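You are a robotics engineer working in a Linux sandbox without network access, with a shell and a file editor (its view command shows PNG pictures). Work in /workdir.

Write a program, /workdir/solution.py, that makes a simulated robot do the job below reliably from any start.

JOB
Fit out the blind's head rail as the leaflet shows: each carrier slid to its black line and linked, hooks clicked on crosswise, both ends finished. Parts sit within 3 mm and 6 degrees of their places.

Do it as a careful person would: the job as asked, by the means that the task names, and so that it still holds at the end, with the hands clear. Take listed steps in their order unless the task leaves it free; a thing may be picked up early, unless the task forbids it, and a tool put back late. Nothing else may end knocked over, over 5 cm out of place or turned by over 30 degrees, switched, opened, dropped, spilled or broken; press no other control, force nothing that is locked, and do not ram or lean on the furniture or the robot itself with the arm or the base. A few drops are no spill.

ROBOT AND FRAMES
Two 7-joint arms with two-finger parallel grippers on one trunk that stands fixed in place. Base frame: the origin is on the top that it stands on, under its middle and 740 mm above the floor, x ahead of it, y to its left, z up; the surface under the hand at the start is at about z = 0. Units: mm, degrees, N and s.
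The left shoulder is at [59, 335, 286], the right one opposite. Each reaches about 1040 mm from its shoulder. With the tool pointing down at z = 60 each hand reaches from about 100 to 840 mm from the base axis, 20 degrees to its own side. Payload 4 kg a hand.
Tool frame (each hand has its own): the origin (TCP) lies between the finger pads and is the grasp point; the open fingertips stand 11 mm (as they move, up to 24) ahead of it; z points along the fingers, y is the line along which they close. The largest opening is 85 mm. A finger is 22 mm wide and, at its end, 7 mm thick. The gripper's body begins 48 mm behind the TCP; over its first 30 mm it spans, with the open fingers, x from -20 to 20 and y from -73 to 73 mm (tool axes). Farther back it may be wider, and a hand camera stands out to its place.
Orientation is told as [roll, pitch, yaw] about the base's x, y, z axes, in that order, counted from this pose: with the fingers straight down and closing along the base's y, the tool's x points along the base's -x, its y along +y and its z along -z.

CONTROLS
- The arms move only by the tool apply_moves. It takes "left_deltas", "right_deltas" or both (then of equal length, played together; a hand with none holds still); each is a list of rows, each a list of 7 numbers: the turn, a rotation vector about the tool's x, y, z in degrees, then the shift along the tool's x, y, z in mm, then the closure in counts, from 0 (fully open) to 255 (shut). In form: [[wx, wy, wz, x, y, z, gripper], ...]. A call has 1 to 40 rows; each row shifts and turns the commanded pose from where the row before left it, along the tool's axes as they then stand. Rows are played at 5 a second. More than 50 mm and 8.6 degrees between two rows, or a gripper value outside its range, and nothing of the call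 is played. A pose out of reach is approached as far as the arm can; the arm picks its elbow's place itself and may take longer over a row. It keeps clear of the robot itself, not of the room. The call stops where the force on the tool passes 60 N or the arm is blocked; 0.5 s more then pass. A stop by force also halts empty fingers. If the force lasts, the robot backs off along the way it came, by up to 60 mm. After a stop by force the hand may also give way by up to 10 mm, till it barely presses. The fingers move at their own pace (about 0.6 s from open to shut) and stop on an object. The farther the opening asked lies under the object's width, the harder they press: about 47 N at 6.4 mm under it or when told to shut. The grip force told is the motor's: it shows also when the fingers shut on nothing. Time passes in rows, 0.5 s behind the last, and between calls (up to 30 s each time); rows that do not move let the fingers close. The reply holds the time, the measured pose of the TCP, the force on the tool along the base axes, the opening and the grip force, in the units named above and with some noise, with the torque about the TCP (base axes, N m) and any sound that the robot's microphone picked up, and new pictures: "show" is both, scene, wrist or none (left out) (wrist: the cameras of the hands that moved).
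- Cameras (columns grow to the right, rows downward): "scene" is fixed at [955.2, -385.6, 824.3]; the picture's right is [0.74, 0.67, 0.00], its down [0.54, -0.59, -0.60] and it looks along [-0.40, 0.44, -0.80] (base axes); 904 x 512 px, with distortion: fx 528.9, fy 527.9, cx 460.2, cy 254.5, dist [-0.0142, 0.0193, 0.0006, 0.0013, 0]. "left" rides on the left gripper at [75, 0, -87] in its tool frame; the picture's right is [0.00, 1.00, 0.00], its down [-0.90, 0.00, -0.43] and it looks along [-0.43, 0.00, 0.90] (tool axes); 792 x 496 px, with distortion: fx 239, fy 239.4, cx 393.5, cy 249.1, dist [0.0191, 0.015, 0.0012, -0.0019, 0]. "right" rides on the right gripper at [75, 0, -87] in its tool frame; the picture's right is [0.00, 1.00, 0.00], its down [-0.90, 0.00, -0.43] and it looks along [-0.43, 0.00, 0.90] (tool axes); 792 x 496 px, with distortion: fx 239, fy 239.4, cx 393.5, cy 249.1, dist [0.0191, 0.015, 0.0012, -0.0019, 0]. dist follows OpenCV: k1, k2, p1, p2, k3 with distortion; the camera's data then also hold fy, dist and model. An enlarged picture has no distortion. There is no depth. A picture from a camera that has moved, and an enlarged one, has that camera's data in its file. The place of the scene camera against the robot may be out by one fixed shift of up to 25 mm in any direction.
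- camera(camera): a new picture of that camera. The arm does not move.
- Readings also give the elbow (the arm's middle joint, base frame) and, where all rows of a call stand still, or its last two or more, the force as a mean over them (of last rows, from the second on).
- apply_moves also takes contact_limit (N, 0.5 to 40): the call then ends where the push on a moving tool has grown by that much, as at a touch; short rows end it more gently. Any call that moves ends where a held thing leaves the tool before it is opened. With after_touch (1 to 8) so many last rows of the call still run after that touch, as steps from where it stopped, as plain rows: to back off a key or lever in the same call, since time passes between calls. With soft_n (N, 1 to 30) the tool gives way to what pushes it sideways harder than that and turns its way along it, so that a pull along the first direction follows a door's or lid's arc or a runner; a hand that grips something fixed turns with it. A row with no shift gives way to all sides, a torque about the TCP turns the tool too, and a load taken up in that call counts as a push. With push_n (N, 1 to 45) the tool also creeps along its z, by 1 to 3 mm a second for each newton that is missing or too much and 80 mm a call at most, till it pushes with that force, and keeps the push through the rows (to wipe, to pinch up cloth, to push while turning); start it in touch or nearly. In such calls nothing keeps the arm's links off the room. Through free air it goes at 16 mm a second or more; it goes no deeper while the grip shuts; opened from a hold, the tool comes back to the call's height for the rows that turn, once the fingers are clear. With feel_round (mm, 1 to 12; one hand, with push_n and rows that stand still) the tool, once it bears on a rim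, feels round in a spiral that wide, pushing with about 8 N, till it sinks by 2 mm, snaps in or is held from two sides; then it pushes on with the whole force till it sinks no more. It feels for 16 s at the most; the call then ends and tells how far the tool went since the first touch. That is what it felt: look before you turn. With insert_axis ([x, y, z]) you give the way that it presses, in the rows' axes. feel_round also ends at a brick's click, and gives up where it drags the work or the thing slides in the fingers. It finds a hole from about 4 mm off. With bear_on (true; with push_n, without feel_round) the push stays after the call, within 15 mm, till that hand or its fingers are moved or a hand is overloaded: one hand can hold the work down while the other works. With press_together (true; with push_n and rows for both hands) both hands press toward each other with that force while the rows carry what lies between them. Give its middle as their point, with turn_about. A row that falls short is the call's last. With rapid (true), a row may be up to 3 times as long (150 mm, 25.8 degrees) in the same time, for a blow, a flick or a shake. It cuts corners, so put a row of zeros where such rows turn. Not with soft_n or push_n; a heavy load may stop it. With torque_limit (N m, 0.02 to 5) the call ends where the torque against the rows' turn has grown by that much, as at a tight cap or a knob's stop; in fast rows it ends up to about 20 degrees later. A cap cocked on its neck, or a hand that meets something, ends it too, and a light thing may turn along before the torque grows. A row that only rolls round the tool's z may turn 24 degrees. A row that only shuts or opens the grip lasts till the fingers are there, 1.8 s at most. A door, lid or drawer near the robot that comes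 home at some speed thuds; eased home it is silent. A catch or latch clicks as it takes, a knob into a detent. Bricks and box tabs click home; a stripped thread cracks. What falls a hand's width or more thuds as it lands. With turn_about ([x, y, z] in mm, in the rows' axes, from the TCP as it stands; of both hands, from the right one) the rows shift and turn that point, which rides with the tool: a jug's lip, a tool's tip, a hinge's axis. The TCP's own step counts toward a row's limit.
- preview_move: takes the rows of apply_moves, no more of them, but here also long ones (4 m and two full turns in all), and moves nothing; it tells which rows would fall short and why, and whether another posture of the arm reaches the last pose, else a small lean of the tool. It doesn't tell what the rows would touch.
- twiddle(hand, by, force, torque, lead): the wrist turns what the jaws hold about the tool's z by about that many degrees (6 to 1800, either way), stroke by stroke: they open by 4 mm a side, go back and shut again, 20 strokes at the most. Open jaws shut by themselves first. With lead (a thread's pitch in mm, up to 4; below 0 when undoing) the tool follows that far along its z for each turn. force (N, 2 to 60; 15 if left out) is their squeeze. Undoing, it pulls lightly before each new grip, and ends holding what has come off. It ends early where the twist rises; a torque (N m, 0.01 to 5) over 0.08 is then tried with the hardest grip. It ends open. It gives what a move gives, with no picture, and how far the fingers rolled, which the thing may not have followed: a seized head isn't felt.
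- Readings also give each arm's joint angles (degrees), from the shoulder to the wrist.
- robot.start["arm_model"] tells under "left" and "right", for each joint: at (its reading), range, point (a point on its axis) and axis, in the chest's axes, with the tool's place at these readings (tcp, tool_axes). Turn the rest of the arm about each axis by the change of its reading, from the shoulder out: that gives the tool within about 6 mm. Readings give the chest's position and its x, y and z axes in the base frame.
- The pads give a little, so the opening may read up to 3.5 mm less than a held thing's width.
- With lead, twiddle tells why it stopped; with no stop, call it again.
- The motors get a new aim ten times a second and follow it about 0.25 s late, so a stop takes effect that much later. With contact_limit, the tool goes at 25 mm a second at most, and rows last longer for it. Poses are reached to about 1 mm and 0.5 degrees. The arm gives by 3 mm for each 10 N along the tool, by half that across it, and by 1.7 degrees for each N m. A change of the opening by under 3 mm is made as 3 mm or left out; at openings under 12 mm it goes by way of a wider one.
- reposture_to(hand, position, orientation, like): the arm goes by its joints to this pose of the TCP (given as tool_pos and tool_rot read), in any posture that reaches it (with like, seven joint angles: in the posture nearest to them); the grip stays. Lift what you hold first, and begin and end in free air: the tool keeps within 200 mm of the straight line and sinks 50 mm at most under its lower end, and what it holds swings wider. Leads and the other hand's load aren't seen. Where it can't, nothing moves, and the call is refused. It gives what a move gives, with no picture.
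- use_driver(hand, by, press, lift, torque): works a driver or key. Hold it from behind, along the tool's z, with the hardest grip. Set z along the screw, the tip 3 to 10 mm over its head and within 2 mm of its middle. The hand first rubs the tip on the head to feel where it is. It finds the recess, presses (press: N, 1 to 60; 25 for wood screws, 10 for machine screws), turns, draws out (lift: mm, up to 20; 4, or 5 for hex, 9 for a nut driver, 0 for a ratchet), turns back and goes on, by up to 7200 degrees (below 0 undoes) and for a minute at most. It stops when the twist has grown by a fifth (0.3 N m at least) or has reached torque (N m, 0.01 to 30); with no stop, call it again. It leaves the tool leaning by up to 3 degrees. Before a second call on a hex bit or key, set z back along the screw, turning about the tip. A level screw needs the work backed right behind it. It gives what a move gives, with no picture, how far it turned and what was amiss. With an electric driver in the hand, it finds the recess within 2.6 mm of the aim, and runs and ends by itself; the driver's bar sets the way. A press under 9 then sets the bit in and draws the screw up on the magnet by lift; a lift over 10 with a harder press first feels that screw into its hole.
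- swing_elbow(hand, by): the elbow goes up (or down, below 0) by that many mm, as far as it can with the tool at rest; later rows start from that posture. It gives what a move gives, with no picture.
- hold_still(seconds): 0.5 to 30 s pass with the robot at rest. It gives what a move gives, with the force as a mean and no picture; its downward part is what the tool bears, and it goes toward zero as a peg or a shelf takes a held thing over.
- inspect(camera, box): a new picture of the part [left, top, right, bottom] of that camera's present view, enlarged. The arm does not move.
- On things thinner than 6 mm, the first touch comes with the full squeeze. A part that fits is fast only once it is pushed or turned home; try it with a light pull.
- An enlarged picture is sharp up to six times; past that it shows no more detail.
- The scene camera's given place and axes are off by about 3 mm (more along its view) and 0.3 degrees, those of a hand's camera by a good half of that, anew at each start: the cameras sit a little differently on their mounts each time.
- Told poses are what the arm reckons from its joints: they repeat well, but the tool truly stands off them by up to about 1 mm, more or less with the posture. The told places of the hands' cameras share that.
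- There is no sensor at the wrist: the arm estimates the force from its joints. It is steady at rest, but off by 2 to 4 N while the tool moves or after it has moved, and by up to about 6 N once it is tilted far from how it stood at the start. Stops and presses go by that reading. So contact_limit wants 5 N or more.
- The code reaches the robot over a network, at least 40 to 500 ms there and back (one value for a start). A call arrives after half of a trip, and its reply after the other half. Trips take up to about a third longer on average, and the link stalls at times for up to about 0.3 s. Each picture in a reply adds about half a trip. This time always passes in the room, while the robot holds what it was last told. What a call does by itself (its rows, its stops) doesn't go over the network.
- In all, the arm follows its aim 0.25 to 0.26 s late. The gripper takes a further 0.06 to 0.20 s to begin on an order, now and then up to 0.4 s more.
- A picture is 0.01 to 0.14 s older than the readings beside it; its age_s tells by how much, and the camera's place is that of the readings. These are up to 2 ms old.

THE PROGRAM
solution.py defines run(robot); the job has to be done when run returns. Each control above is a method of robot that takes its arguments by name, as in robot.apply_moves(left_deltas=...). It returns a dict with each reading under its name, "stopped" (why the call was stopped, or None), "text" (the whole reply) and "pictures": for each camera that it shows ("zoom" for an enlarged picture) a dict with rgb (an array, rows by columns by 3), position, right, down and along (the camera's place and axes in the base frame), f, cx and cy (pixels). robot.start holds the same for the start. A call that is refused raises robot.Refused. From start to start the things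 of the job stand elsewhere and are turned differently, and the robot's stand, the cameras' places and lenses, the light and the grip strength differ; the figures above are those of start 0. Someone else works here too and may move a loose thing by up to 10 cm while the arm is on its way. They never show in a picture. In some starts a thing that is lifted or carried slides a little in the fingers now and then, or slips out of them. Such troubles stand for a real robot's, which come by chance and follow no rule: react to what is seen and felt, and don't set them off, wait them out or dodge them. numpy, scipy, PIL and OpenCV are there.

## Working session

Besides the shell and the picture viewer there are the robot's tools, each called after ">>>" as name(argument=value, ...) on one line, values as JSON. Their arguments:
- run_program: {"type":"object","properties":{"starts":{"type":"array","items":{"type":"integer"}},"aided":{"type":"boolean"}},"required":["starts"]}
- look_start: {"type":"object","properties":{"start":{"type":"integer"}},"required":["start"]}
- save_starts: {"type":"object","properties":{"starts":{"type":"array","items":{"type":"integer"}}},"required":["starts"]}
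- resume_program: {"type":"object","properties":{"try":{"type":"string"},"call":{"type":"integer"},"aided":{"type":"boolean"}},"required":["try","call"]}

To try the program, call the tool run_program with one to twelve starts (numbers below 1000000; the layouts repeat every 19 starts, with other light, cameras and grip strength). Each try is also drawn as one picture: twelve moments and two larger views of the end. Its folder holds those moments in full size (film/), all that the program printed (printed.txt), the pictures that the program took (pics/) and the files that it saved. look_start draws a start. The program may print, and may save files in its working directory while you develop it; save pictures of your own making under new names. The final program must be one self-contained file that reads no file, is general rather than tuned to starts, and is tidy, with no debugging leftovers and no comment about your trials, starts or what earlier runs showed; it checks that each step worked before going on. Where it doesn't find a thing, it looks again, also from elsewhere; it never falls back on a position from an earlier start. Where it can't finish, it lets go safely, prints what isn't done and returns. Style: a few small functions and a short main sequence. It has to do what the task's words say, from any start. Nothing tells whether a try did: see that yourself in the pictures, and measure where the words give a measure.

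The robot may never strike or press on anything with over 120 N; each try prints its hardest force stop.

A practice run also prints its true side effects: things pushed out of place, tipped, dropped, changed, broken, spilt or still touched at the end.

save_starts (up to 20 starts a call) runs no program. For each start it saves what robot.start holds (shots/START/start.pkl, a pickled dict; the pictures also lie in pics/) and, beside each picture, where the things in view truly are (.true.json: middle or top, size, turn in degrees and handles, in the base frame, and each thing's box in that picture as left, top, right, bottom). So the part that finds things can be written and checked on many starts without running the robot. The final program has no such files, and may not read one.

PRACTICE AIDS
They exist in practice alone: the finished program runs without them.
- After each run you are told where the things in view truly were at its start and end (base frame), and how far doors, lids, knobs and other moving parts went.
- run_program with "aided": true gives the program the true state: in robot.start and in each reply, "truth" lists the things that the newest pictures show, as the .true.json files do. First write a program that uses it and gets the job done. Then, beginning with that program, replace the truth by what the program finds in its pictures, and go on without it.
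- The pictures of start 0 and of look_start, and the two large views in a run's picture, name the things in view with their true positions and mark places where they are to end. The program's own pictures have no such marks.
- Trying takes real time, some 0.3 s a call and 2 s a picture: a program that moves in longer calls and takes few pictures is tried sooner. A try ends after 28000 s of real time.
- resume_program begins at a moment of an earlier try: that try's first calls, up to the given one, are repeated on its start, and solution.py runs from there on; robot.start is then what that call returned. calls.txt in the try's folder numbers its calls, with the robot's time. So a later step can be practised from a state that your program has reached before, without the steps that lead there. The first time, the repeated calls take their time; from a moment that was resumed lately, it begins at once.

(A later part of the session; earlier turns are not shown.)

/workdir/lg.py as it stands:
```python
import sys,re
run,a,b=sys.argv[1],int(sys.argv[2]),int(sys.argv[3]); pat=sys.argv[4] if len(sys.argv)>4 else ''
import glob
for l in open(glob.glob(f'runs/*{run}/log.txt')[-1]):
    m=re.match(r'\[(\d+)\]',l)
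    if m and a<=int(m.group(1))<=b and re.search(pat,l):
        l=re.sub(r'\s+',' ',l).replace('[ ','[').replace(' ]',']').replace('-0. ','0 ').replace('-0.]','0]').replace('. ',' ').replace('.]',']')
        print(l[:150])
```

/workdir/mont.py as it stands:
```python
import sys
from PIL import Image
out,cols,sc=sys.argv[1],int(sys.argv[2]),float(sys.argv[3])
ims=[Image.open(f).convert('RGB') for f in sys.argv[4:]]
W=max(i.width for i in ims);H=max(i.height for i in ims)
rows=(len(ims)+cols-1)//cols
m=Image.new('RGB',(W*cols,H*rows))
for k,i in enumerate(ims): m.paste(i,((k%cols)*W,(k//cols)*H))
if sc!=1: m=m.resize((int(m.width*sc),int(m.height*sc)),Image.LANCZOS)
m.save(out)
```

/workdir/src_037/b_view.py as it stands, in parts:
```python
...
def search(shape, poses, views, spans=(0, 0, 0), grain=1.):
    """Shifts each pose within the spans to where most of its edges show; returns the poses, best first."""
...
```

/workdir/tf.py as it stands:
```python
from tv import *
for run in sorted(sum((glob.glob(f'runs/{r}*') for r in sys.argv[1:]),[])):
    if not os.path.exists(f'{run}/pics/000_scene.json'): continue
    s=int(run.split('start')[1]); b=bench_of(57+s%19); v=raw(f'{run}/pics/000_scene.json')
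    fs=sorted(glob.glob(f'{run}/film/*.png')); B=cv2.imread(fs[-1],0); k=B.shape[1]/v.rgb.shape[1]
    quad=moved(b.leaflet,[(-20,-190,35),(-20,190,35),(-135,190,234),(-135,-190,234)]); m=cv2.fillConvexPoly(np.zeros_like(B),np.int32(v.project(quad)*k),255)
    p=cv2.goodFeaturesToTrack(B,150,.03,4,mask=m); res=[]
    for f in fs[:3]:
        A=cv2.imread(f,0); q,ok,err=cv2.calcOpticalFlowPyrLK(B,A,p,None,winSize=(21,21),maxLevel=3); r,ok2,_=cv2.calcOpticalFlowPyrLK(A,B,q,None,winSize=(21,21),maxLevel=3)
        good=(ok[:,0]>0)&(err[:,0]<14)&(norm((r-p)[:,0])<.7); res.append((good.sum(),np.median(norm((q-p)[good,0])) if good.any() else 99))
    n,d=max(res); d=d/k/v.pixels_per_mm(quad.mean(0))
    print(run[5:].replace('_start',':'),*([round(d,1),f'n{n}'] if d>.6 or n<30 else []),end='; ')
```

>>> run_program(starts=[188,178,190,191,192,193,194,196,198,200])

```text
start 188: the program ran to its end; ended at 2790 s after 1374 calls; force stops 1, the hardest at 60 N; side effects: none; picture: runs/037_start188/film.png
truly, at the start (base frame, mm): blind head rail middle [367.0, -133.0, 22.0], turned 90.0 degrees; slat carrier middle [488.0, -30.0, 33.0], turned 90.0 degrees; slat carrier middle [434.0, 28.0, 30.0], turned 12.0 degrees; slat carrier middle [550.0, 116.0, 33.0], turned 146.0 degrees; slat carrier middle [509.0, 26.0, 33.0], turned 158.0 degrees; slat carrier middle [634.0, -74.0, 28.0], turned 4.0 degrees; red end stop middle [536.0, -49.0, 26.0], turned 34.0 degrees; grey end plug middle [637.0, 140.0, 12.0], turned 45.0 degrees; blue spacer link middle [557.0, -386.0, 15.0], turned -46.0 degrees; blue spacer link middle [562.0, -322.0, 15.0], turned 5.0 degrees; blue spacer link middle [565.0, -280.0, 15.0], turned 180.0 degrees; blue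 spacer link middle [583.0, -217.0, 15.0], turned 79.0 degrees; black slat hook middle [357.0, -444.0, 8.0], turned -68.0 degrees; black slat hook middle [426.0, -309.0, 8.0], turned 90.0 degrees; black slat hook middle [449.0, -440.0, 15.0], turned -176.0 degrees; black slat hook middle [487.0, -225.0, 16.0], turned -7.0 degrees
truly, at the end (base frame, mm): blind head rail middle [365.0, -140.0, 22.0], turned 91.0 degrees; slat carrier middle [367.0, -300.0, 28.0], turned -90.0 degrees; slat carrier middle [364.0, -56.0, 28.0], turned -88.0 degrees; slat carrier middle [367.0, -218.0, 28.0], turned 91.0 degrees; slat carrier middle [365.0, -137.0, 28.0], turned 91.0 degrees; slat carrier middle [364.0, 24.0, 28.0], turned -89.0 degrees; red end stop middle [363.0, 56.0, 21.0], turned -89.0 degrees; grey end plug middle [362.0, 75.0, 16.0], turned 91.0 degrees; blue spacer link middle [365.0, -97.0, 46.0], turned 90.0 degrees; blue spacer link middle [366.0, -178.0, 46.0], turned 90.0 degrees; blue spacer link middle [367.0, -260.0, 46.0], turned 90.0 degrees; blue spacer link middle [364.0, -16.0, 46.0], turned 91.0 degrees; black slat hook middle [367.0, -218.0, 60.0], turned -90.0 degrees; black slat hook middle [364.0, -56.0, 60.0], turned 92.0 degrees; black slat hook middle [364.0, 24.0, 60.0], turned 91.0 degrees; black slat hook middle [365.0, -137.0, 60.0], turned 91.0 degrees
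Part 7 (end plug): the part is not upright.
Part 16 (hook): the hook did not come between the fingers.
Part 17 (wand eye): the wand eye is not where it was.
The head rail is fitted out.

start 178: the program ran to its end; ended at 2300 s after 1145 calls; force stops 0; side effects: none; picture: runs/037_start178/film.png
truly, at the start (base frame, mm): blind head rail middle [316.0, 24.0, 22.0], turned -134.0 degrees; slat carrier middle [567.0, 48.0, 33.0], turned -110.0 degrees; slat carrier middle [721.0, 209.0, 33.0], turned 150.0 degrees; slat carrier middle [580.0, 222.0, 25.0], turned 73.0 degrees; slat carrier middle [546.0, 168.0, 25.0], turned 114.0 degrees; slat carrier middle [577.0, -70.0, 29.0], turned -175.0 degrees; red end stop middle [634.0, 28.0, 26.0], turned -137.0 degrees; grey end plug middle [765.0, 97.0, 21.0], turned -81.0 degrees; blue spacer link middle [342.0, -216.0, 15.0], turned -26.0 degrees; blue spacer link middle [286.0, -287.0, 15.0], turned 113.0 degrees; blue spacer link middle [407.0, -185.0, 15.0], turned 135.0 degrees; blue spacer link middle [343.0, -332.0, 12.0], turned -153.0 degrees; black slat hook middle [245.0, -223.0, 25.0], turned 45.0 degrees; black slat hook middle [226.0, -169.0, 9.0], turned 28.0 degrees; black slat hook middle [258.0, -139.0, 12.0], turned 150.0 degrees; black slat hook middle [370.0, -124.0, 16.0], turned 147.0 degrees
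truly, at the end (base frame, mm): blind head rail middle [318.0, 25.0, 22.0], turned -133.0 degrees; slat carrier middle [372.0, 83.0, 28.0], turned 47.0 degrees; slat carrier middle [261.0, -35.0, 28.0], turned -133.0 degrees; slat carrier middle [316.0, 24.0, 28.0], turned 47.0 degrees; slat carrier middle [428.0, 142.0, 28.0], turned -133.0 degrees; slat carrier middle [205.0, -94.0, 28.0], turned -133.0 degrees; red end stop middle [183.0, -117.0, 21.0], turned -134.0 degrees; grey end plug middle [170.0, -131.0, 16.0], turned -133.0 degrees; blue spacer link middle [345.0, 54.0, 46.0], turned -134.0 degrees; blue spacer link middle [233.0, -65.0, 46.0], turned 47.0 degrees; blue spacer link middle [290.0, -5.0, 46.0], turned 48.0 degrees; blue spacer link middle [399.0, 112.0, 46.0], turned -133.0 degrees; black slat hook middle [428.0, 142.0, 60.0], turned 47.0 degrees; black slat hook middle [261.0, -35.0, 60.0], turned -133.0 degrees; black slat hook middle [316.0, 24.0, 60.0], turned 47.0 degrees; black slat hook middle [205.0, -94.0, 60.0], turned 47.0 degrees
Part 14 (hook): the right hand met something.
Part 14 (hook): the right hand met something.
Part 14 (hook): the right hand met something.
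Part 14 (hook): the right hand met something.
Part 14 (hook): the right hand met something.
Part 15 (hook): the hook is not where it was.
The head rail is fitted out.

start 190: the program ran to its end; ended at 2046 s after 995 calls; force stops 0; side effects: none; picture: runs/037_start190/film.png
truly, at the start (base frame, mm): blind head rail middle [423.0, 82.0, 22.0], turned -89.0 degrees; slat carrier middle [507.0, 131.0, 33.0], turned -160.0 degrees; slat carrier middle [594.0, 252.0, 33.0], turned -179.0 degrees; slat carrier middle [570.0, 180.0, 33.0], turned 73.0 degrees; slat carrier middle [454.0, 343.0, 25.0], turned -139.0 degrees; slat carrier middle [622.0, 120.0, 33.0], turned 90.0 degrees; red end stop middle [691.0, 203.0, 7.0], turned 84.0 degrees; grey end plug middle [678.0, 108.0, 21.0], turned 99.0 degrees; blue spacer link middle [538.0, -244.0, 15.0], turned 100.0 degrees; blue spacer link middle [595.0, -218.0, 15.0], turned 148.0 degrees; blue spacer link middle [615.0, -130.0, 15.0], turned 180.0 degrees; blue spacer link middle [648.0, -6.0, 13.0], turned -81.0 degrees; black slat hook middle [578.0, -331.0, 17.0], turned -95.0 degrees; black slat hook middle [475.0, -240.0, 8.0], turned 72.0 degrees; black slat hook middle [573.0, -75.0, 16.0], turned 106.0 degrees; black slat hook middle [557.0, 5.0, 9.0], turned -173.0 degrees
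truly, at the end (base frame, mm): blind head rail middle [424.0, 85.0, 22.0], turned -89.0 degrees; slat carrier middle [420.0, 245.0, 28.0], turned -89.0 degrees; slat carrier middle [422.0, 164.0, 28.0], turned -89.0 degrees; slat carrier middle [426.0, 2.0, 28.0], turned 91.0 degrees; slat carrier middle [427.0, -79.0, 28.0], turned -89.0 degrees; slat carrier middle [424.0, 82.0, 28.0], turned -89.0 degrees; red end stop middle [427.0, -111.0, 21.0], turned -89.0 degrees; grey end plug middle [427.0, -130.0, 16.0], turned -89.0 degrees; blue spacer link middle [425.0, 42.0, 46.0], turned 90.0 degrees; blue spacer link middle [421.0, 204.0, 46.0], turned -89.0 degrees; blue spacer link middle [424.0, 124.0, 46.0], turned -89.0 degrees; blue spacer link middle [426.0, -38.0, 46.0], turned -89.0 degrees; black slat hook middle [420.0, 245.0, 60.0], turned -89.0 degrees; black slat hook middle [427.0, -79.0, 60.0], turned 91.0 degrees; black slat hook middle [424.0, 82.0, 60.0], turned -89.0 degrees; black slat hook middle [426.0, 2.0, 60.0], turned 91.0 degrees
Part 14 (hook): the right hand lost its part.
The head rail is fitted out.

start 191: the program ran to its end; ended at 1845 s after 1002 calls; force stops 0; side effects: none; picture: runs/037_start191/film.png
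truly, at the start (base frame, mm): blind head rail middle [420.0, 30.0, 22.0], turned 90.0 degrees; slat carrier middle [681.0, 92.0, 30.0], turned 64.0 degrees; slat carrier middle [615.0, 245.0, 33.0], turned -38.0 degrees; slat carrier middle [510.0, 336.0, 33.0], turned -171.0 degrees; slat carrier middle [478.0, 165.0, 29.0], turned -139.0 degrees; slat carrier middle [673.0, 315.0, 33.0], turned 172.0 degrees; red end stop middle [559.0, 132.0, 26.0], turned -108.0 degrees; grey end plug middle [611.0, 114.0, 24.0], turned -6.0 degrees; blue spacer link middle [579.0, -244.0, 15.0], turned -78.0 degrees; blue spacer link middle [615.0, -300.0, 15.0], turned -90.0 degrees; blue spacer link middle [585.0, -108.0, 15.0], turned -107.0 degrees; blue spacer link middle [669.0, -198.0, 14.0], turned -167.0 degrees; black slat hook middle [532.0, -161.0, 16.0], turned 118.0 degrees; black slat hook middle [480.0, -207.0, 8.0], turned 52.0 degrees; black slat hook middle [394.0, -234.0, 8.0], turned 98.0 degrees; black slat hook middle [493.0, -110.0, 13.0], turned 119.0 degrees
truly, at the end (base frame, mm): blind head rail middle [420.0, 29.0, 22.0], turned 90.0 degrees; slat carrier middle [419.0, 192.0, 28.0], turned 90.0 degrees; slat carrier middle [420.0, -50.0, 28.0], turned -90.0 degrees; slat carrier middle [420.0, 31.0, 28.0], turned 90.0 degrees; slat carrier middle [420.0, 111.0, 28.0], turned -90.0 degrees; slat carrier middle [420.0, -133.0, 28.0], turned 90.0 degrees; red end stop middle [419.0, 225.0, 21.0], turned -90.0 degrees; grey end plug middle [419.0, 244.0, 16.0], turned 90.0 degrees; blue spacer link middle [421.0, 71.0, 46.0], turned 90.0 degrees; blue spacer link middle [421.0, -9.0, 46.0], turned -89.0 degrees; blue spacer link middle [421.0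, -91.0, 46.0], turned -90.0 degrees; blue spacer link middle [420.0, 152.0, 46.0], turned -90.0 degrees; black slat hook middle [420.0, 31.0, 60.0], turned 90.0 degrees; black slat hook middle [419.0, 192.0, 60.0], turned 90.0 degrees; black slat hook middle [420.0, -50.0, 60.0], turned 90.0 degrees; black slat hook middle [420.0, -133.0, 60.0], turned -90.0 degrees
Part 8 (link): the link did not come between the fingers.
The head rail is fitted out.

start 192: the program ran to its end; ended at 1679 s after 956 calls; force stops 0; side effects: none; picture: runs/037_start192/film.png
truly, at the start (base frame, mm): blind head rail middle [437.0, 0.0, 22.0], turned 88.0 degrees; slat carrier middle [660.0, 105.0, 33.0], turned -135.0 degrees; slat carrier middle [572.0, 186.0, 33.0], turned 178.0 degrees; slat carrier middle [469.0, 309.0, 28.0], turned 24.0 degrees; slat carrier middle [612.0, 335.0, 33.0], turned -157.0 degrees; slat carrier middle [598.0, 93.0, 33.0], turned 79.0 degrees; red end stop middle [632.0, 229.0, 26.0], turned -155.0 degrees; grey end plug middle [678.0, 360.0, 16.0], turned 177.0 degrees; blue spacer link middle [579.0, -295.0, 15.0], turned 92.0 degrees; blue spacer link middle [615.0, -190.0, 15.0], turned 180.0 degrees; blue spacer link middle [516.0, -284.0, 15.0], turned -119.0 degrees; blue spacer link middle [647.0, -136.0, 15.0], turned -76.0 degrees; black slat hook middle [441.0, -303.0, 8.0], turned -144.0 degrees; black slat hook middle [528.0, -216.0, 25.0], turned 90.0 degrees; black slat hook middle [591.0, -144.0, 16.0], turned -82.0 degrees; black slat hook middle [524.0, -112.0, 16.0], turned -5.0 degrees
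truly, at the end (base frame, mm): blind head rail middle [438.0, -2.0, 22.0], turned 89.0 degrees; slat carrier middle [438.0, 0.0, 28.0], turned 88.0 degrees; slat carrier middle [434.0, -162.0, 28.0], turned 89.0 degrees; slat carrier middle [442.0, 161.0, 28.0], turned -92.0 degrees; slat carrier middle [436.0, -81.0, 28.0], turned 88.0 degrees; slat carrier middle [440.0, 81.0, 28.0], turned 89.0 degrees; red end stop middle [443.0, 194.0, 21.0], turned 89.0 degrees; grey end plug middle [443.0, 213.0, 16.0], turned 89.0 degrees; blue spacer link middle [439.0, 39.0, 46.0], turned 88.0 degrees; blue spacer link middle [435.0, -121.0, 46.0], turned -91.0 degrees; blue spacer link middle [442.0, 122.0, 46.0], turned -91.0 degrees; blue spacer link middle [437.0, -41.0, 46.0], turned -92.0 degrees; black slat hook middle [436.0, -81.0, 60.0], turned 89.0 degrees; black slat hook middle [434.0, -162.0, 60.0], turned 88.0 degrees; black slat hook middle [438.0, 0.0, 60.0], turned -91.0 degrees; black slat hook middle [440.0, 81.0, 60.0], turned 89.0 degrees
The head rail is fitted out.

start 193: the program ran to its end; ended at 2535 s after 1179 calls; force stops 0; side effects: none; picture: runs/037_start193/film.png
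truly, at the start (base frame, mm): blind head rail middle [370.0, 80.0, 22.0], turned 90.0 degrees; slat carrier middle [486.0, 428.0, 30.0], turned -150.0 degrees; slat carrier middle [402.0, 347.0, 25.0], turned -135.0 degrees; slat carrier middle [419.0, 186.0, 25.0], turned 84.0 degrees; slat carrier middle [493.0, 326.0, 33.0], turned -85.0 degrees; slat carrier middle [604.0, 162.0, 33.0], turned 169.0 degrees; red end stop middle [644.0, 248.0, 7.0], turned -162.0 degrees; grey end plug middle [625.0, 436.0, 12.0], turned 41.0 degrees; blue spacer link middle [331.0, -183.0, 7.0], turned 60.0 degrees; blue spacer link middle [546.0, -158.0, 15.0], turned -163.0 degrees; blue spacer link middle [565.0, -80.0, 15.0], turned 180.0 degrees; blue spacer link middle [579.0, -16.0, 15.0], turned 121.0 degrees; black slat hook middle [419.0, -192.0, 8.0], turned -89.0 degrees; black slat hook middle [418.0, -239.0, 8.0], turned 150.0 degrees; black slat hook middle [562.0, -250.0, 15.0], turned -67.0 degrees; black slat hook middle [515.0, 13.0, 16.0], turned -154.0 degrees
truly, at the end (base frame, mm): blind head rail middle [371.0, 79.0, 22.0], turned 90.0 degrees; slat carrier middle [371.0, 81.0, 28.0], turned 90.0 degrees; slat carrier middle [370.0, -1.0, 28.0], turned 90.0 degrees; slat carrier middle [371.0, 243.0, 28.0], turned 90.0 degrees; slat carrier middle [371.0, 162.0, 28.0], turned -90.0 degrees; slat carrier middle [370.0, -81.0, 28.0], turned 90.0 degrees; red end stop middle [372.0, 275.0, 21.0], turned 90.0 degrees; grey end plug middle [371.0, 294.0, 16.0], turned 90.0 degrees; blue spacer link middle [370.0, -40.0, 46.0], turned 91.0 degrees; blue spacer link middle [371.0, 121.0, 46.0], turned -91.0 degrees; blue spacer link middle [371.0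, 42.0, 46.0], turned -91.0 degrees; blue spacer link middle [371.0, 203.0, 46.0], turned 89.0 degrees; black slat hook middle [371.0, 162.0, 60.0], turned -90.0 degrees; black slat hook middle [371.0, 243.0, 60.0], turned -90.0 degrees; black slat hook middle [370.0, -81.0, 60.0], turned -90.0 degrees; black slat hook middle [370.0, -1.0, 60.0], turned 90.0 degrees
Part 3 (carrier): the left hand lost its part.
Part 7 (end plug): the end plug did not come between the fingers.
Part 13 (hook): the right hand lost its part.
Part 14 (hook): the right hand lost its part.
The head rail is fitted out.

start 194: the program ran to its end; ended at 2338 s after 1129 calls; force stops 0; side effects: none; picture: runs/037_start194/film.png
truly, at the start (base frame, mm): blind head rail middle [366.0, 34.0, 22.0], turned 88.0 degrees; slat carrier middle [501.0, 133.0, 33.0], turned 112.0 degrees; slat carrier middle [524.0, 313.0, 33.0], turned -122.0 degrees; slat carrier middle [332.0, 344.0, 25.0], turned -14.0 degrees; slat carrier middle [449.0, 247.0, 33.0], turned -88.0 degrees; slat carrier middle [612.0, 103.0, 33.0], turned -130.0 degrees; red end stop middle [639.0, 284.0, 7.0], turned -105.0 degrees; grey end plug middle [572.0, 265.0, 24.0], turned 90.0 degrees; blue spacer link middle [528.0, -272.0, 15.0], turned 25.0 degrees; blue spacer link middle [528.0, -199.0, 15.0], turned -174.0 degrees; blue spacer link middle [570.0, -146.0, 15.0], turned -144.0 degrees; blue spacer link middle [585.0, -17.0, 15.0], turned -12.0 degrees; black slat hook middle [418.0, -216.0, 8.0], turned -147.0 degrees; black slat hook middle [413.0, -276.0, 10.0], turned -162.0 degrees; black slat hook middle [478.0, -160.0, 25.0], turned 90.0 degrees; black slat hook middle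 [513.0, 20.0, 8.0], turned -52.0 degrees
truly, at the end (base frame, mm): blind head rail middle [366.0, 31.0, 22.0], turned 88.0 degrees; slat carrier middle [364.0, -48.0, 28.0], turned 88.0 degrees; slat carrier middle [366.0, 33.0, 28.0], turned 89.0 degrees; slat carrier middle [370.0, 194.0, 28.0], turned 88.0 degrees; slat carrier middle [368.0, 113.0, 28.0], turned -92.0 degrees; slat carrier middle [361.0, -129.0, 28.0], turned 88.0 degrees; red end stop middle [371.0, 227.0, 21.0], turned 88.0 degrees; grey end plug middle [372.0, 246.0, 16.0], turned 88.0 degrees; blue spacer link middle [369.0, 154.0, 46.0], turned 87.0 degrees; blue spacer link middle [366.0, 73.0, 46.0], turned -91.0 degrees; blue spacer link middle [366.0, -7.0, 46.0], turned 88.0 degrees; blue spacer link middle [363.0, -88.0, 46.0], turned -92.0 degrees; black slat hook middle [366.0, 33.0, 60.0], turned 88.0 degrees; black slat hook middle [364.0, -48.0, 60.0], turned -91.0 degrees; black slat hook middle [361.0, -129.0, 60.0], turned 88.0 degrees; black slat hook middle [368.0, 113.0, 60.0], turned 89.0 degrees
Part 17 (wand eye): the wand eye is not where it was.
The head rail is fitted out.

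start 196: the program ran to its end; ended at 1893 s after 995 calls; force stops 0; side effects: none; picture: runs/037_start196/film.png
truly, at the start (base frame, mm): blind head rail middle [364.0, 121.0, 22.0], turned 90.0 degrees; slat carrier middle [509.0, 114.0, 30.0], turned -171.0 degrees; slat carrier middle [498.0, 204.0, 33.0], turned -143.0 degrees; slat carrier middle [427.0, 335.0, 29.0], turned -62.0 degrees; slat carrier middle [493.0, 364.0, 33.0], turned -174.0 degrees; slat carrier middle [627.0, 189.0, 30.0], turned -154.0 degrees; red end stop middle [611.0, 368.0, 26.0], turned -168.0 degrees; grey end plug middle [572.0, 292.0, 24.0], turned -4.0 degrees; blue spacer link middle [348.0, -229.0, 7.0], turned -16.0 degrees; blue spacer link middle [527.0, -176.0, 15.0], turned -93.0 degrees; blue spacer link middle [569.0, -134.0, 15.0], turned 58.0 degrees; blue spacer link middle [611.0, -231.0, 15.0], turned 6.0 degrees; black slat hook middle [459.0, -233.0, 16.0], turned 89.0 degrees; black slat hook middle [481.0, -166.0, 25.0], turned 87.0 degrees; black slat hook middle [477.0, -96.0, 16.0], turned 10.0 degrees; black slat hook middle [459.0, -10.0, 13.0], turned -61.0 degrees
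truly, at the end (base frame, mm): blind head rail middle [364.0, 119.0, 22.0], turned 90.0 degrees; slat carrier middle [366.0, -41.0, 28.0], turned 90.0 degrees; slat carrier middle [365.0, 41.0, 28.0], turned 90.0 degrees; slat carrier middle [364.0, 202.0, 28.0], turned 90.0 degrees; slat carrier middle [364.0, 121.0, 28.0], turned 90.0 degrees; slat carrier middle [363.0, 283.0, 28.0], turned -90.0 degrees; red end stop middle [363.0, 314.0, 21.0], turned 90.0 degrees; grey end plug middle [363.0, 334.0, 16.0], turned 90.0 degrees; blue spacer link middle [364.0, 162.0, 46.0], turned 89.0 degrees; blue spacer link middle [363.0, 241.0, 46.0], turned -90.0 degrees; blue spacer link middle [365.0, 81.0, 46.0], turned 90.0 degrees; blue spacer link middle [366.0, 0.0, 46.0], turned 90.0 degrees; black slat hook middle [364.0, 202.0, 60.0], turned 91.0 degrees; black slat hook middle [366.0, -41.0, 60.0], turned 90.0 degrees; black slat hook middle [365.0, 41.0, 60.0], turned 90.0 degrees; black slat hook middle [364.0, 121.0, 60.0], turned -90.0 degrees
Part 13 (hook): the right hand met something.
The head rail is fitted out.

start 198: the program ran to its end; ended at 2275 s after 1046 calls; force stops 0; side effects: none; picture: runs/037_start198/film.png
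truly, at the start (base frame, mm): blind head rail middle [420.0, 130.0, 22.0], turned 90.0 degrees; slat carrier middle [633.0, 285.0, 33.0], turned 5.0 degrees; slat carrier middle [477.0, 340.0, 25.0], turned 88.0 degrees; slat carrier middle [453.0, 404.0, 25.0], turned -86.0 degrees; slat carrier middle [522.0, 238.0, 33.0], turned -11.0 degrees; slat carrier middle [664.0, 358.0, 33.0], turned 146.0 degrees; red end stop middle [680.0, 468.0, 22.0], turned 105.0 degrees; grey end plug middle [624.0, 491.0, 12.0], turned 116.0 degrees; blue spacer link middle [446.0, -188.0, 7.0], turned -39.0 degrees; blue spacer link middle [592.0, -84.0, 15.0], turned -164.0 degrees; blue spacer link middle [611.0, -4.0, 15.0], turned 151.0 degrees; blue spacer link middle [615.0, 75.0, 15.0], turned -154.0 degrees; black slat hook middle [589.0, -191.0, 16.0], turned 35.0 degrees; black slat hook middle [406.0, -137.0, 8.0], turned -99.0 degrees; black slat hook middle [532.0, -131.0, 16.0], turned 58.0 degrees; black slat hook middle [498.0, -5.0, 16.0], turned 150.0 degrees
truly, at the end (base frame, mm): blind head rail middle [420.0, 126.0, 22.0], turned 90.0 degrees; slat carrier middle [421.0, 48.0, 28.0], turned -90.0 degrees; slat carrier middle [421.0, 290.0, 28.0], turned 90.0 degrees; slat carrier middle [420.0, -33.0, 28.0], turned 90.0 degrees; slat carrier middle [420.0, 209.0, 28.0], turned -90.0 degrees; slat carrier middle [421.0, 129.0, 28.0], turned 90.0 degrees; red end stop middle [420.0, 322.0, 21.0], turned -90.0 degrees; grey end plug middle [420.0, 341.0, 16.0], turned 90.0 degrees; blue spacer link middle [420.0, 250.0, 46.0], turned 89.0 degrees; blue spacer link middle [420.0, 7.0, 46.0], turned -90.0 degrees; blue spacer link middle [421.0, 89.0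, 46.0], turned -90.0 degrees; blue spacer link middle [420.0, 169.0, 46.0], turned -90.0 degrees; black slat hook middle [420.0, 209.0, 60.0], turned -90.0 degrees; black slat hook middle [421.0, 129.0, 60.0], turned 90.0 degrees; black slat hook middle [421.0, 48.0, 60.0], turned -90.0 degrees; black slat hook middle [420.0, -33.0, 60.0], turned 90.0 degrees
Part 5 (carrier): the carrier is not where it was.
The head rail is fitted out.

start 200: the program ran to its end; ended at 1590 s after 899 calls; force stops 0; side effects: none; picture: runs/037_start200/film.png
truly, at the start (base frame, mm): blind head rail middle [416.0, 33.0, 22.0], turned 87.0 degrees; slat carrier middle [579.0, 130.0, 33.0], turned -160.0 degrees; slat carrier middle [476.0, 178.0, 29.0], turned 112.0 degrees; slat carrier middle [559.0, 223.0, 33.0], turned 179.0 degrees; slat carrier middle [440.0, 317.0, 25.0], turned 21.0 degrees; slat carrier middle [682.0, 95.0, 29.0], turned -84.0 degrees; red end stop middle [648.0, 189.0, 26.0], turned -126.0 degrees; grey end plug middle [660.0, 304.0, 24.0], turned -13.0 degrees; blue spacer link middle [479.0, -230.0, 7.0], turned -89.0 degrees; blue spacer link middle [588.0, -239.0, 15.0], turned 56.0 degrees; blue spacer link middle [599.0, -137.0, 15.0], turned 113.0 degrees; blue spacer link middle [635.0, -20.0, 15.0], turned 126.0 degrees; black slat hook middle [452.0, -290.0, 8.0], turned 147.0 degrees; black slat hook middle [528.0, -216.0, 25.0], turned 90.0 degrees; black slat hook middle [528.0, -160.0, 25.0], turned 90.0 degrees; black slat hook middle [537.0, -24.0, 16.0], turned 153.0 degrees
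truly, at the end (base frame, mm): blind head rail middle [415.0, 29.0, 22.0], turned 87.0 degrees; slat carrier middle [412.0, -49.0, 28.0], turned 87.0 degrees; slat carrier middle [420.0, 113.0, 28.0], turned 87.0 degrees; slat carrier middle [416.0, 32.0, 28.0], turned 87.0 degrees; slat carrier middle [408.0, -130.0, 28.0], turned -93.0 degrees; slat carrier middle [423.0, 193.0, 28.0], turned 87.0 degrees; red end stop middle [424.0, 225.0, 21.0], turned 87.0 degrees; grey end plug middle [425.0, 244.0, 16.0], turned 87.0 degrees; blue spacer link middle [422.0, 153.0, 46.0], turned -93.0 degrees; blue spacer link middle [418.0, 72.0, 46.0], turned 87.0 degrees; blue spacer link middle [410.0, -90.0, 46.0], turned -93.0 degrees; blue spacer link middle [414.0, -8.0, 46.0], turned -93.0 degrees; black slat hook middle [416.0, 32.0, 60.0], turned -93.0 degrees; black slat hook middle [412.0, -49.0, 60.0], turned 87.0 degrees; black slat hook middle [408.0, -130.0, 60.0], turned 87.0 degrees; black slat hook middle [423.0, 193.0, 60.0], turned -93.0 degrees
The head rail is fitted out.
```

```bash
cd /workdir; rm -rf src_037; cp -r src src_037; cat snaps.py; python3 snaps.py 037; python3 tf.py 037; grep -h -c SWING runs/037*/log.txt | tr '\n' ' '; grep -H -E 'STOP' runs/037*/log.txt | grep -v 'changed by' | sed 's/  */ /g' | cut -c10-190; ls runs/037_start188/film
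```

```text
import re,glob,sys
for f in sorted(glob.glob('runs/0[2-9]*_start*/log.txt')):
    if int(f[5:8])<int(sys.argv[1]): continue
    out=[];snap=None;last=[]
    for l in open(f):
        m=re.search(r' e \[(.*?)\].* F \[(.*?)\]',l)
        if 'PUT_ON' in l: snap=None;last=[]
        if m:
            e=[float(x) for x in m.group(1).split()];F=[float(x) for x in m.group(2).split()]
            last.append((e[2],F[2]))
            if 'snap' in l: snap=(e[2],F[2],max(x[1] for x in last[-3:]))
        m=re.search(r'HAND_OVER (\d+)',l)
        if m:
            s=int(m.group(1))
            out.append(f"{s}:"+(f"{snap[0]:.0f}mm/{snap[2]:.0f}N" if snap else f"none({max(x[1] for x in last[-8:]):.0f}N)") if s>10 or snap else '')
    print(f[5:17],' '.join(out).strip())
037_start178 11:10mm/23N 12:17mm/32N 13:13mm/31N 14:15mm/31N 15:10mm/18N 16:12mm/27N
037_start188 11:15mm/19N 12:24mm/32N 13:22mm/31N 14:15mm/26N 15:13mm/25N 16:10mm/26N
037_start190 11:22mm/28N 12:25mm/34N 13:16mm/26N 14:18mm/31N 15:16mm/31N 16:12mm/29N
037_start191 11:12mm/19N 12:13mm/22N 13:21mm/38N 14:21mm/32N 15:13mm/21N 16:12mm/18N
037_start192 11:10mm/21N 12:10mm/18N 13:16mm/28N 14:18mm/36N 15:19mm/24N 16:9mm/17N
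037_start193 11:10mm/23N 12:19mm/36N 13:13mm/23N 14:25mm/36N 15:19mm/24N 16:14mm/26N
037_start194 11:18mm/28N 12:16mm/35N 13:10mm/18N 14:15mm/27N 15:24mm/35N 16:17mm/25N
037_start196 11:16mm/34N 12:16mm/27N 13:10mm/19N 14:16mm/24N 15:10mm/27N 16:13mm/23N
037_start198 11:22mm/38N 12:10mm/17N 13:16mm/23N 14:25mm/33N 15:15mm/35N 16:14mm/23N
037_start200 11:18mm/27N 12:19mm/38N 13:12mm/22N 14:22mm/33N 15:19mm/28N 16:17mm/25N
037:178; 037:188; 037:190; 037:191; 037:192; 037:193; 037:194; 037:196; 037:198; 037:200; 6 6 0 1 1 2 1 2 1 2 00_0s.png
01_50s.png
02_157s.png
03_250s.png
04_393s.png
05_607s.png
06_939s.png
07_1169s.png
08_1440s.png
09_1795s.png
10_2339s.png
11_2790s.png
```

```bash
cd /workdir; grep -H TROUBLE runs/037*/log.txt | cut -c15-100; grep -n 'PUT_ON 13' runs/037_start178/log.txt | head -2
```

```text
178/log.txt:[613] TROUBLE put_on the right hand met something
178/log.txt:[656] TROUBLE put_on the right hand met something
178/log.txt:[699] TROUBLE put_on the right hand met something
178/log.txt:[742] TROUBLE put_on the right hand met something
178/log.txt:[784] TROUBLE put_on the right hand met something
178/log.txt:[863] TROUBLE put_on the hook is not where it was
188/log.txt:[493] TROUBLE put_in the part is not upright
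188/log.txt:[1084] TROUBLE put_on the hook did not come between the fingers
188/log.txt:[1186] TROUBLE put_on the wand eye is not where it was
190/log.txt:[641] TROUBLE put_on the right hand lost its part
191/log.txt:[430] TROUBLE put_on the link did not come between the fingers
193/log.txt:[172] TROUBLE put_in the left hand lost its part
193/log.txt:[456] TROUBLE put_in the end plug did not come between the fingers
193/log.txt:[729] TROUBLE put_on the right hand lost its part
193/log.txt:[849] TROUBLE put_on the right hand lost its part
194/log.txt:[922] TROUBLE put_on the wand eye is not where it was
196/log.txt:[575] TROUBLE put_on the right hand met something
198/log.txt:[224] TROUBLE put_in the carrier is not where it was
868:[577] PUT_ON 13
932:[641] PUT_ON 13
```

```bash
cd /workdir; python3 lg.py 037_start178 577 613 | cut -c1-135 | grep -v -E 'neighbour|lines|fit rail'| tail -22; python3 lg.py 037_start178 641 830 'plan|seen|TROUB|HAND' | cut -c1-125 | uniq | head -30; grep -n -i -E 'stopped|60' runs/037_start188/calls.txt | grep -v -E '^[0-9]+:[0-9]+ [0-9.]+ s [a-z_]+$' | head -3;  awk '{ if (match($0,/F \[[^]]*\]/)) { s=substr($0,RSTART+3,RLENGTH-4); split(s,a," "); if (a[1]^2+a[2]^2+a[3]^2>42^2) print } }' runs/037_start188/log.txt | sed 's/  */ /g' | cut -c1-200; grep -a 'STOP' runs/037_start188/log.txt | sed 's/  */ /g' | cut -c1-170 | tail -8
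```

```text
[596] fingers 36.0 35.9 [2.8 2.5 -0.2] 
[597] l [670.1 216.7 65.3] e [0.1 0.7 -0.2] 0.2 F [1.5 2.1 -2] w 35.9 p [616 61 -72] 
[597] plan hook [670 180 16.3] right cost 6.1 w 12 tilt 64 -> [570 60 8] 45 crowd 0.0 0.7s 
[598] l [310 629.7 229.5] e [0 -0.3 -0.5] 0.2 F [2.9 2.3 0.8] w 35.9 p [462 61 -1] 
[599] l [309.9 629.6 229.4] e [-0.1 -0.4 -0.6] 0.2 F [2.9 2.1 0.8] w 35.9 p [463 61 -1] 
[600] r [642.5 100.1 111.5] e [0.5 -0.2 -0.5] 0.2 F [1.2 0 1.6] w 14.8 p [634 45 10] 
[601] r [642.6 100.1 111.5] e [0.6 -0.2 -0.5] 0.2 F [1.3 0 1.5] w 14.8 p [634 45 10] 
[602] r [642.9 100 104.2] e [0.9 -0.3 -0.5] 0.1 F [1.3 0.3 1.8] w 14.8 p [633 44 10] 
[604] r [587.3 196 111.6] e [0.3 0.4 -0.4] 0.4 F [0.9 1.8 0.8] w 14.8 p [661 51 21] 
[605] r [587.5 195.7 111.7] e [0.5 0.1 -0.3] 0.4 F [0.9 1.7 0.7] w 14.8 p [661 51 21] 
[606] r [587.5 195.8 104.7] e [0.5 0.2 0] 0.4 F [1.8 0.4 1.8] w 14.8 p [659 50 21] 
[607] seen hook 0.72 [672.2 180.6 16] was [670 180 16.3] tilt 110 low 7.1 
[607] plan hook [672.2 180.6 16] right cost 5.8 w 12 tilt 65 -> [570 60 8] 45 crowd 0.6 0.5s 
[608] fingers 21.0 20.7 [1.1 0.3 0.8] 
[609] r [672.6 130.4 111.7] e [0.3 -1 -0.3] 0.2 F [-0.7 2.5 1.3] w 20.7 p [643 62 -116] 
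[610] r [672.4 130.8 112] e [0.1 -0.6 0] 0.3 F [-0.6 2.6 1.4] w 20.7 p [643 62 -116] 
[611] r [672.3 131.5 41.6] e [0 0.1 -0.7] 0.3 F [0.4 1.3 0.6] w 20.7 p [652 61 -120] J[12 77 -11 57 -71 56 120] elbow [461.1, -251.1, 3
[612] r [673.3 150.2 36] e [0.9 -8.3 6.5] 0.5 F [1.3 2.6 3.5] w 20.7 p [660 60 -119] J[14 78 -11 54 -71 54 118] elbow [461.0, -238.0, 3
[613] r [675.4 152 34.9] e [3 -6.5 5.4] 1.9 F [0.7 1.6 2.5] w 20.7 p [658 58 -118] J[14 77 -11 55 -70 53 118] elbow [459.0, -234.1, 379
[613] TROUBLE put_on the right hand met something 
[613] MAKE_SAFE 
[613] SURVEY 
[641] plan hook [673.7 180.6 18.4] right cost 6.3 w 12 tilt 64 -> [530 -60 0] 45 crowd 0.0 0.8s 
[649] seen hook 0.66 [672.2 180 17.2] was [673.7 180.6 18.4] tilt 110 low 8.3 
[649] plan hook [672.2 180 17.2] right cost 7.0 w 12 tilt 65 -> [530 -60 0] 45 crowd 0.7 0.8s 
[656] TROUBLE put_on the right hand met something 
[684] plan hook [672.5 179.8 19.1] right cost 6.7 w 12 tilt 64 -> [530 -60 0] 45 crowd 0.0 0.8s 
[692] seen hook 0.66 [672.4 180.2 17] was [672.5 179.8 19.1] tilt 109 low 8.6 
[692] plan hook [672.4 180.2 17] right cost 6.8 w 12 tilt 64 -> [530 -60 0] 45 crowd 0.1 0.7s 
[699] TROUBLE put_on the right hand met something 
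[727] plan hook [672.7 179.6 19.1] right cost 7.6 w 12 tilt 63 -> [530 -60 0] 45 crowd 0.0 1.3s 
[735] seen hook 0.63 [672.4 180.4 17.3] was [672.7 179.6 19.1] tilt 109 low 9.0 
[735] plan hook [672.4 180.4 17.3] right cost 7.5 w 12 tilt 64 -> [530 -60 0] 45 crowd 0.0 1.0s 
[742] TROUBLE put_on the right hand met something 
[770] plan hook [673.4 180.3 19.4] right cost 8.7 w 12 tilt 64 -> [510 -40 0] 45 crowd 0.2 0.8s 
[778] seen hook 0.65 [672.4 180.3 16.8] was [673.4 180.3 19.4] tilt 109 low 8.4 
[778] plan hook [672.4 180.3 16.8] right cost 9.7 w 12 tilt 64 -> [510 -40 0] 45 crowd 1.1 1.0s 
[784] TROUBLE put_on the right hand met something 
[812] plan hook [672.9 180.6 19.2] right cost 9.4 w 12 tilt 64 -> [450 20 0] 45 crowd 0.0 1.0s 
[820] seen hook 0.61 [671.5 180.3 18.2] was [672.9 180.6 19.2] tilt 109 low 9.1 
[820] plan hook [671.5 180.3 18.2] right cost 9.5 w 12 tilt 64 -> [450 20 0] 45 crowd 0.2 0.8s 
[846] l [ 365.5 -298.9 83.2] e [-0.1 -0.6 -0.3] 0.1 F [-0.7 -0.5 -0.1] w 6.4 p [710 81 -65] J[ 73 69 38 33 -35 84 -53] elbow [182.9, -46.0, 429.9] STOP the force on the t
[960] l [ 364.6 -137.4 88.9] e [ 0.1 -0.3 5.3] 0.3 F [-0.7 0.1 -1.2] w 6.4 p [571 55 -58] STOP the force on the tool changed by as much as 
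[1050] l [364.9 -56.3 88.5] e [ 0.2 -0.3 5. ] 0.1 F [-0.5 0.2 -1. ] w 6.4 p [506 47 -53] STOP the force on the tool changed by as much as 
[1055] l [364.6 -55.3 88.5] e [-0. -0.3 5. ] 0.1 F [-0.2 0.4 0.1] w 6.4 p [505 46 -53] STOP the force on the tool changed by as much as 
[1148] r [363.5 25.8 88.9] e [0.6 0.2 5.3] 0.2 F [ 0. -1.5 0.6] w 6.4 p [487 45 49] STOP the force on the tool changed by as much as 
[1175] l [534.5 38.4 35.7] e [ 0.6 -1.4 5.5] 1.0 F [-2.7 -1.8 -1.4] w 15.6 p [554 80 156] J[ 0 73 1 83 -74 80 156] elbow [462.8, 334.1, 408.0] STOP the force on the tool 
[1234] r [ 367. -337.5 81.8] e [-0.1 0.3 2.6] 0.3 F [ 0.4 -1.7 2.2] w 3.9 p [327 27 89] STOP the force on the tool changed by as much as 
```

```bash
cd /workdir; python3 lg.py 037_start178 820 862 | cut -c1-135 | grep -v -E 'neighbour|lines|fit rail| (111|112|104|229|230)\.?[0-9]?\] e'| head -16; ls runs/037_start178/film runs/037_start178/*_607_*; python3 lg.py 037_start178 641 641 stock; python3 mont.py /tmp/m.png 1 .8 runs/037_start178/*_607_look.jpg; grep -a -B1 -A1 -E '^(1175|1234|846) ' runs/037_start188/calls.txt | head; grep -a -i -n 'stop' runs/037_start188/calls.txt | head -12
```

```text
[820] seen hook 0.61 [671.5 180.3 18.2] was [672.9 180.6 19.2] tilt 109 low 9.1 
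[820] plan hook [671.5 180.3 18.2] right cost 9.5 w 12 tilt 64 -> [450 20 0] 45 crowd 0.2 0.8s 
[821] fingers 21.0 21.1 [0.6 2.4 0.9] 
[824] r [674.3 131.2 45.1] e [0.1 -0.1 0.2] 0.2 F [1.1 3.1 1.6] w 21.1 p [667 64 -112] J[0 87 -51 51 -19 45 94] elbow [480.1, -339.0, 3
[825] r [672.5 158 32.8] e [-0.5 -0.3 0.9] 0.5 F [-0.1 0.5 3.5] w 21.1 p [675 62 -111] J[3 88 -50 48 -19 44 93] elbow [480.1, -315.0, 3
[826] fingers 0 12.9 [-0.8 0.2 4.9] 
[827] r [460.6 1.7 144] e [0.5 -0.8 0] 0.3 F [1.6 2.1 2.2] w 12.6 p [539 69 49] 
[828] r [460.7 1.9 143.8] e [0.6 -0.6 -0.2] 0.4 F [1.7 2.2 2.2] w 12.6 p [539 69 49] 
[829] r [459.5 1.7 54.3] e [-0.6 -0.8 -0.4] 0.4 F [1.1 2 1.7] w 12.6 p [532 62 40] 
[830] r [460.1 3 34] e [0 0.5 1.7] 0.4 F [0 1.5 6.2] w 12.6 p [536 61 39] 
[831] fingers 21.6 21.1 [0.4 2.4 1.8] 
[832] r [470.3 -16.7 53] e [-0.4 -0.8 -0.5] 0.2 F [0.5 2.8 1.7] w 21.1 p [538 64 41] 
[832] plan hook [450 20 16.5] right cost 2.6 w 6.2 tilt 0 -> FINAL 0 crowd 0.0 0.4s 
[833] r [452.1 -42.3 121] e [0.6 0.3 -0.5] 0.2 F [-0.1 2.4 1.7] w 21.1 p [512 51 6] 
[834] r [451 -42.7 121.2] e [-0.5 -0.1 -0.3] 0.2 F [0.5 2.3 1.1] w 21.1 p [511 51 6] 
[836] r [396.7 52.8 120.8] e [0.2 0.2 -0.7] 0.2 F [1.9 2 2] w 21.1 p [535 54 19] 
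runs/037_start178/v170_607_look.jpg

runs/037_start178/film:
00_0s.png
01_53s.png
02_135s.png
03_217s.png
04_337s.png
05_516s.png
06_832s.png
07_1023s.png
08_1265s.png
09_1564s.png
10_1930s.png
11_2300s.png
[641] stock [464.2 181.6] [('ey', 682, 63, 15), ('ho', 370, -122, 16), ('ho', 230, -166, 11), ('ho', 673, 180, 18)] 
845 1725.8 s apply_moves
846 1727.6 s apply_moves
847 1728.9 s apply_moves
--
1174 2417.2 s apply_moves
1175 2419.2 s apply_moves
1176 2420.3 s apply_moves
--
1233 2541.1 s apply_moves
1234 2542.8 s apply_moves
```

View /tmp/m.png

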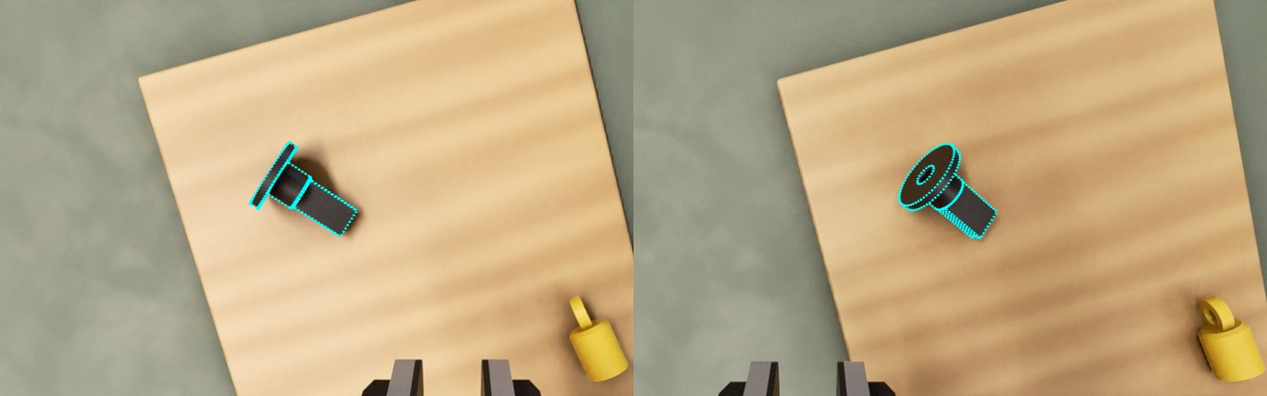

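```bash
cd /workdir; grep -a -E '^\[(612|613|655|656|698|699)\] +r' runs/037_start178/log.txt | sed 's/  */ /g; s/.* e \[/e [/; s/elbow \[[^]]*\]//' | cut -c1-170; grep -a -h 'stock' runs/037_start178/log.txt | cut -c1-130 | sed -n 2,7p; python3 lg.py 037_start188 1076 1084 | grep -v neigh | cut -c1-140; awk '{split($0,a," "); t=a[2]; if (t-p>12 && a[4]=="apply_moves") n++; p=t} END{print n}' runs/037_start188/calls.txt; grep -a -E 'fingers' runs/037_start188/log.txt | awk '{gsub(/[][]/," "); f=sqrt($(NF)^2+$(NF-1)^2+$(NF-2)^2); if (f>12) print}'
```

```text
e [ 0.9 -8.3 6.5] 0.5 F [1.3 2.6 3.5] w 20.7 p [ 660 60 -119] J[ 14 78 -11 54 -71 54 118]  STOP the force on the tool changed by as much as 
e [ 3. -6.5 5.4] 1.9 F [0.7 1.6 2.5] w 20.7 p [ 658 58 -118] J[ 14 77 -11 55 -70 53 118]  STOP the force on the tool changed by as much as 
e [ 0.6 -8.5 6.2] 0.5 F [1.2 2.7 3.1] w 21.1 p [ 655 60 -121] J[ 13 78 -13 56 -70 53 121]  STOP the force on the tool changed by as much as 
e [ 1.8 -4.5 4.6] 1.8 F [-2.8 -4.2 10. ] w 21.1 p [ 652 57 -122] J[ 13 77 -13 57 -71 51 121]  
e [ 0.7 -2.2 4. ] 0.7 F [0.5 3. 2.2] w 20.7 p [ 647 56 -126] J[ 15 76 -10 59 -76 51 126]  STOP the force on the tool changed by as much as 
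e [ 2.6 -2. 4.2] 0.9 F [-0.8 1.5 5.8] w 20.7 p [ 649 56 -125] J[ 15 76 -10 58 -75 51 126]  
[641] stock [464.2 181.6] [('ey', 682, 63, 15), ('ho', 370, -122, 16), ('ho', 230, -166, 11), ('ho', 673, 180, 18)]
[684] stock [464.2 181.5] [('ey', 679, 65, 17), ('ho', 672, 179, 19), ('ho', 369, -122, 16), ('ho', 229, -165, 11)]
[727] stock [464.4 181.8] [('ey', 679, 64, 17), ('ho', 672, 179, 19), ('ho', 229, -165, 11), ('ho', 370, -122, 16)]
[770] stock [464.5 181.6] [('ey', 675, 68, 19), ('ho', 370, -122, 17), ('ho', 230, -166, 11), ('ho', 673, 180, 19)]
[812] stock [463.6 181.8] [('ey', 676, 74, 16), ('ho', 370, -121, 16), ('ho', 672, 180, 19), ('ho', 230, -166, 11)]
[891] stock [464.1 182. ] [('ey', 677, 75, 16), ('ho', 370, -122, 15), ('ho', 230, -165, 11)]
[1076] seen hook 0.7 [448.8 -438.5 15.1] was [449 -438.6 13.1] tilt 112 low 4.1 
[1076] plan hook [448.8 -438.5 15.1] right cost 7.1 w 13.5 tilt 37 -> [490 -560 0] 75 crowd 0.8 0.7s 
[1077] fingers 22.5 22.3 [0.1 -2.3 -0.6] 
[1078] r [434.8 -466.6 168.1] e [0.1 -0.2 0.4] 0.3 F [-0.4 -0.4 -0.3] w 22.3 p [436 62 55] 
[1079] r [435.5 -466 111.5] e [0.8 0.4 -0.5] 0.3 F [-1.5 -0.2 0.4] w 22.3 p [423 55 48] 
[1080] r [434.9 -466.3 58.8] e [0.2 0.1 0] 0.3 F [-1.2 0.2 0.3] w 22.3 p [415 49 40] 
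[1081] r [442.9 -451.1 35.9] e [-0.2 -0.9 0.9] 0.5 F [-1.4 -2 4.2] w 22.3 p [409 46 37] 
[1082] fingers 0 0.0 [-1.2 -0.5 0.4] 
[1083] fingers 22.5 22.1 [-1.3 -0.3 0.2] 
[1084] r [433.9 -468.4 61.2] e [-0.7 -1.8 2.1] 0.1 F [1.3 -0.9 -0.5] w 22.1 p [416 50 41] 
[1084] TROUBLE put_on the hook did not come between the fingers 
[1084] MAKE_SAFE 
[1084] SURVEY 
5
```

```bash
cd /workdir; cat > t22.py <<'E'
import glob,re,math
out=[]
for f in sorted(glob.glob('runs/03[2-7]*/log.txt')):
    plan=None; rows=[]
    for l in open(f):
        m=re.search(r'plan (\w+ ?\w*) \[(.*?)\] (\w+) cost.* w ([\d.]+) tilt (\d+) -> (FINAL|\[.*?\]) (\d+)',l)
        if m: plan=m; n=0
        m=re.match(r'\[(\d+)\]\s+[lr] \[(.*?)\] e \[(.*?)\] ([\d.]+) F \[(.*?)\]',l)
        if m: last=(m,'STOP' in l)
        if 'fingers' in l and plan:
            n+=1
            if n==3 and plan.group(6)!='FINAL':
                t=math.radians(int(plan.group(7))); floor=float(plan.group(6)[1:-1].split()[2]); m=last[0]; z=float(m.group(2).split()[2])
                if t>.9 and (abs(floor)<.5 or abs(floor-8)<.5): out.append((round((z+78*math.cos(t)-floor)/math.sin(t),1),plan.group(1)[:4],plan.group(7),'ez',m.group(3).split()[2],'Fz',m.group(5).split()[2],last[1],f[5:8]+f[14:17],m.group(1)))
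out.sort(); print(len(out))
for o in out[:14]: print(*o)
print([o[0] for o in out[14::8]])
E
python3 t22.py; python3 - <<'E'
from PIL import Image
im=Image.open('/workdir/start0/pics/000_scene.png'); print(im.size)
E
```

```text
57
42.2 hook 75 ez -0. Fz 3.3 False 037192 750
43.0 hook 75 ez 0.7 Fz 1.4 False 035176 523
43.0 hook 75 ez 0.7 Fz 2.1 False 032173 579
43.1 hook 75 ez 0.8 Fz 2. False 037196 706
43.3 hook 75 ez 1. Fz -4.1 False 035187 682
43.5 hook 75 ez -0.3 Fz -0.1 False 037190 638
43.6 hook 75 ez 1.9 Fz 4.9 False 037188 1128
44.5 hook 75 ez 0.2 Fz -1.1 False 032170 563
45.3 hook 75 ez 0.8 Fz 2. False 035189 542
45.5 wand 75 ez 1.6 Fz 5.9 False 032164 831
48.0 hook 75 ez 2.6 Fz 8.5 False 032166 656
48.4 wand 75 ez 4.4 Fz 5.7 False 037194 914
48.6 wand 75 ez 4.6 Fz 11.4 False 037192 801
49.1 hook 75 ez 6.6 Fz 2. True 032164 564
[49.1, 50.1, 61.4, 74.7, 76.9, 94.7]
(904, 512)
```

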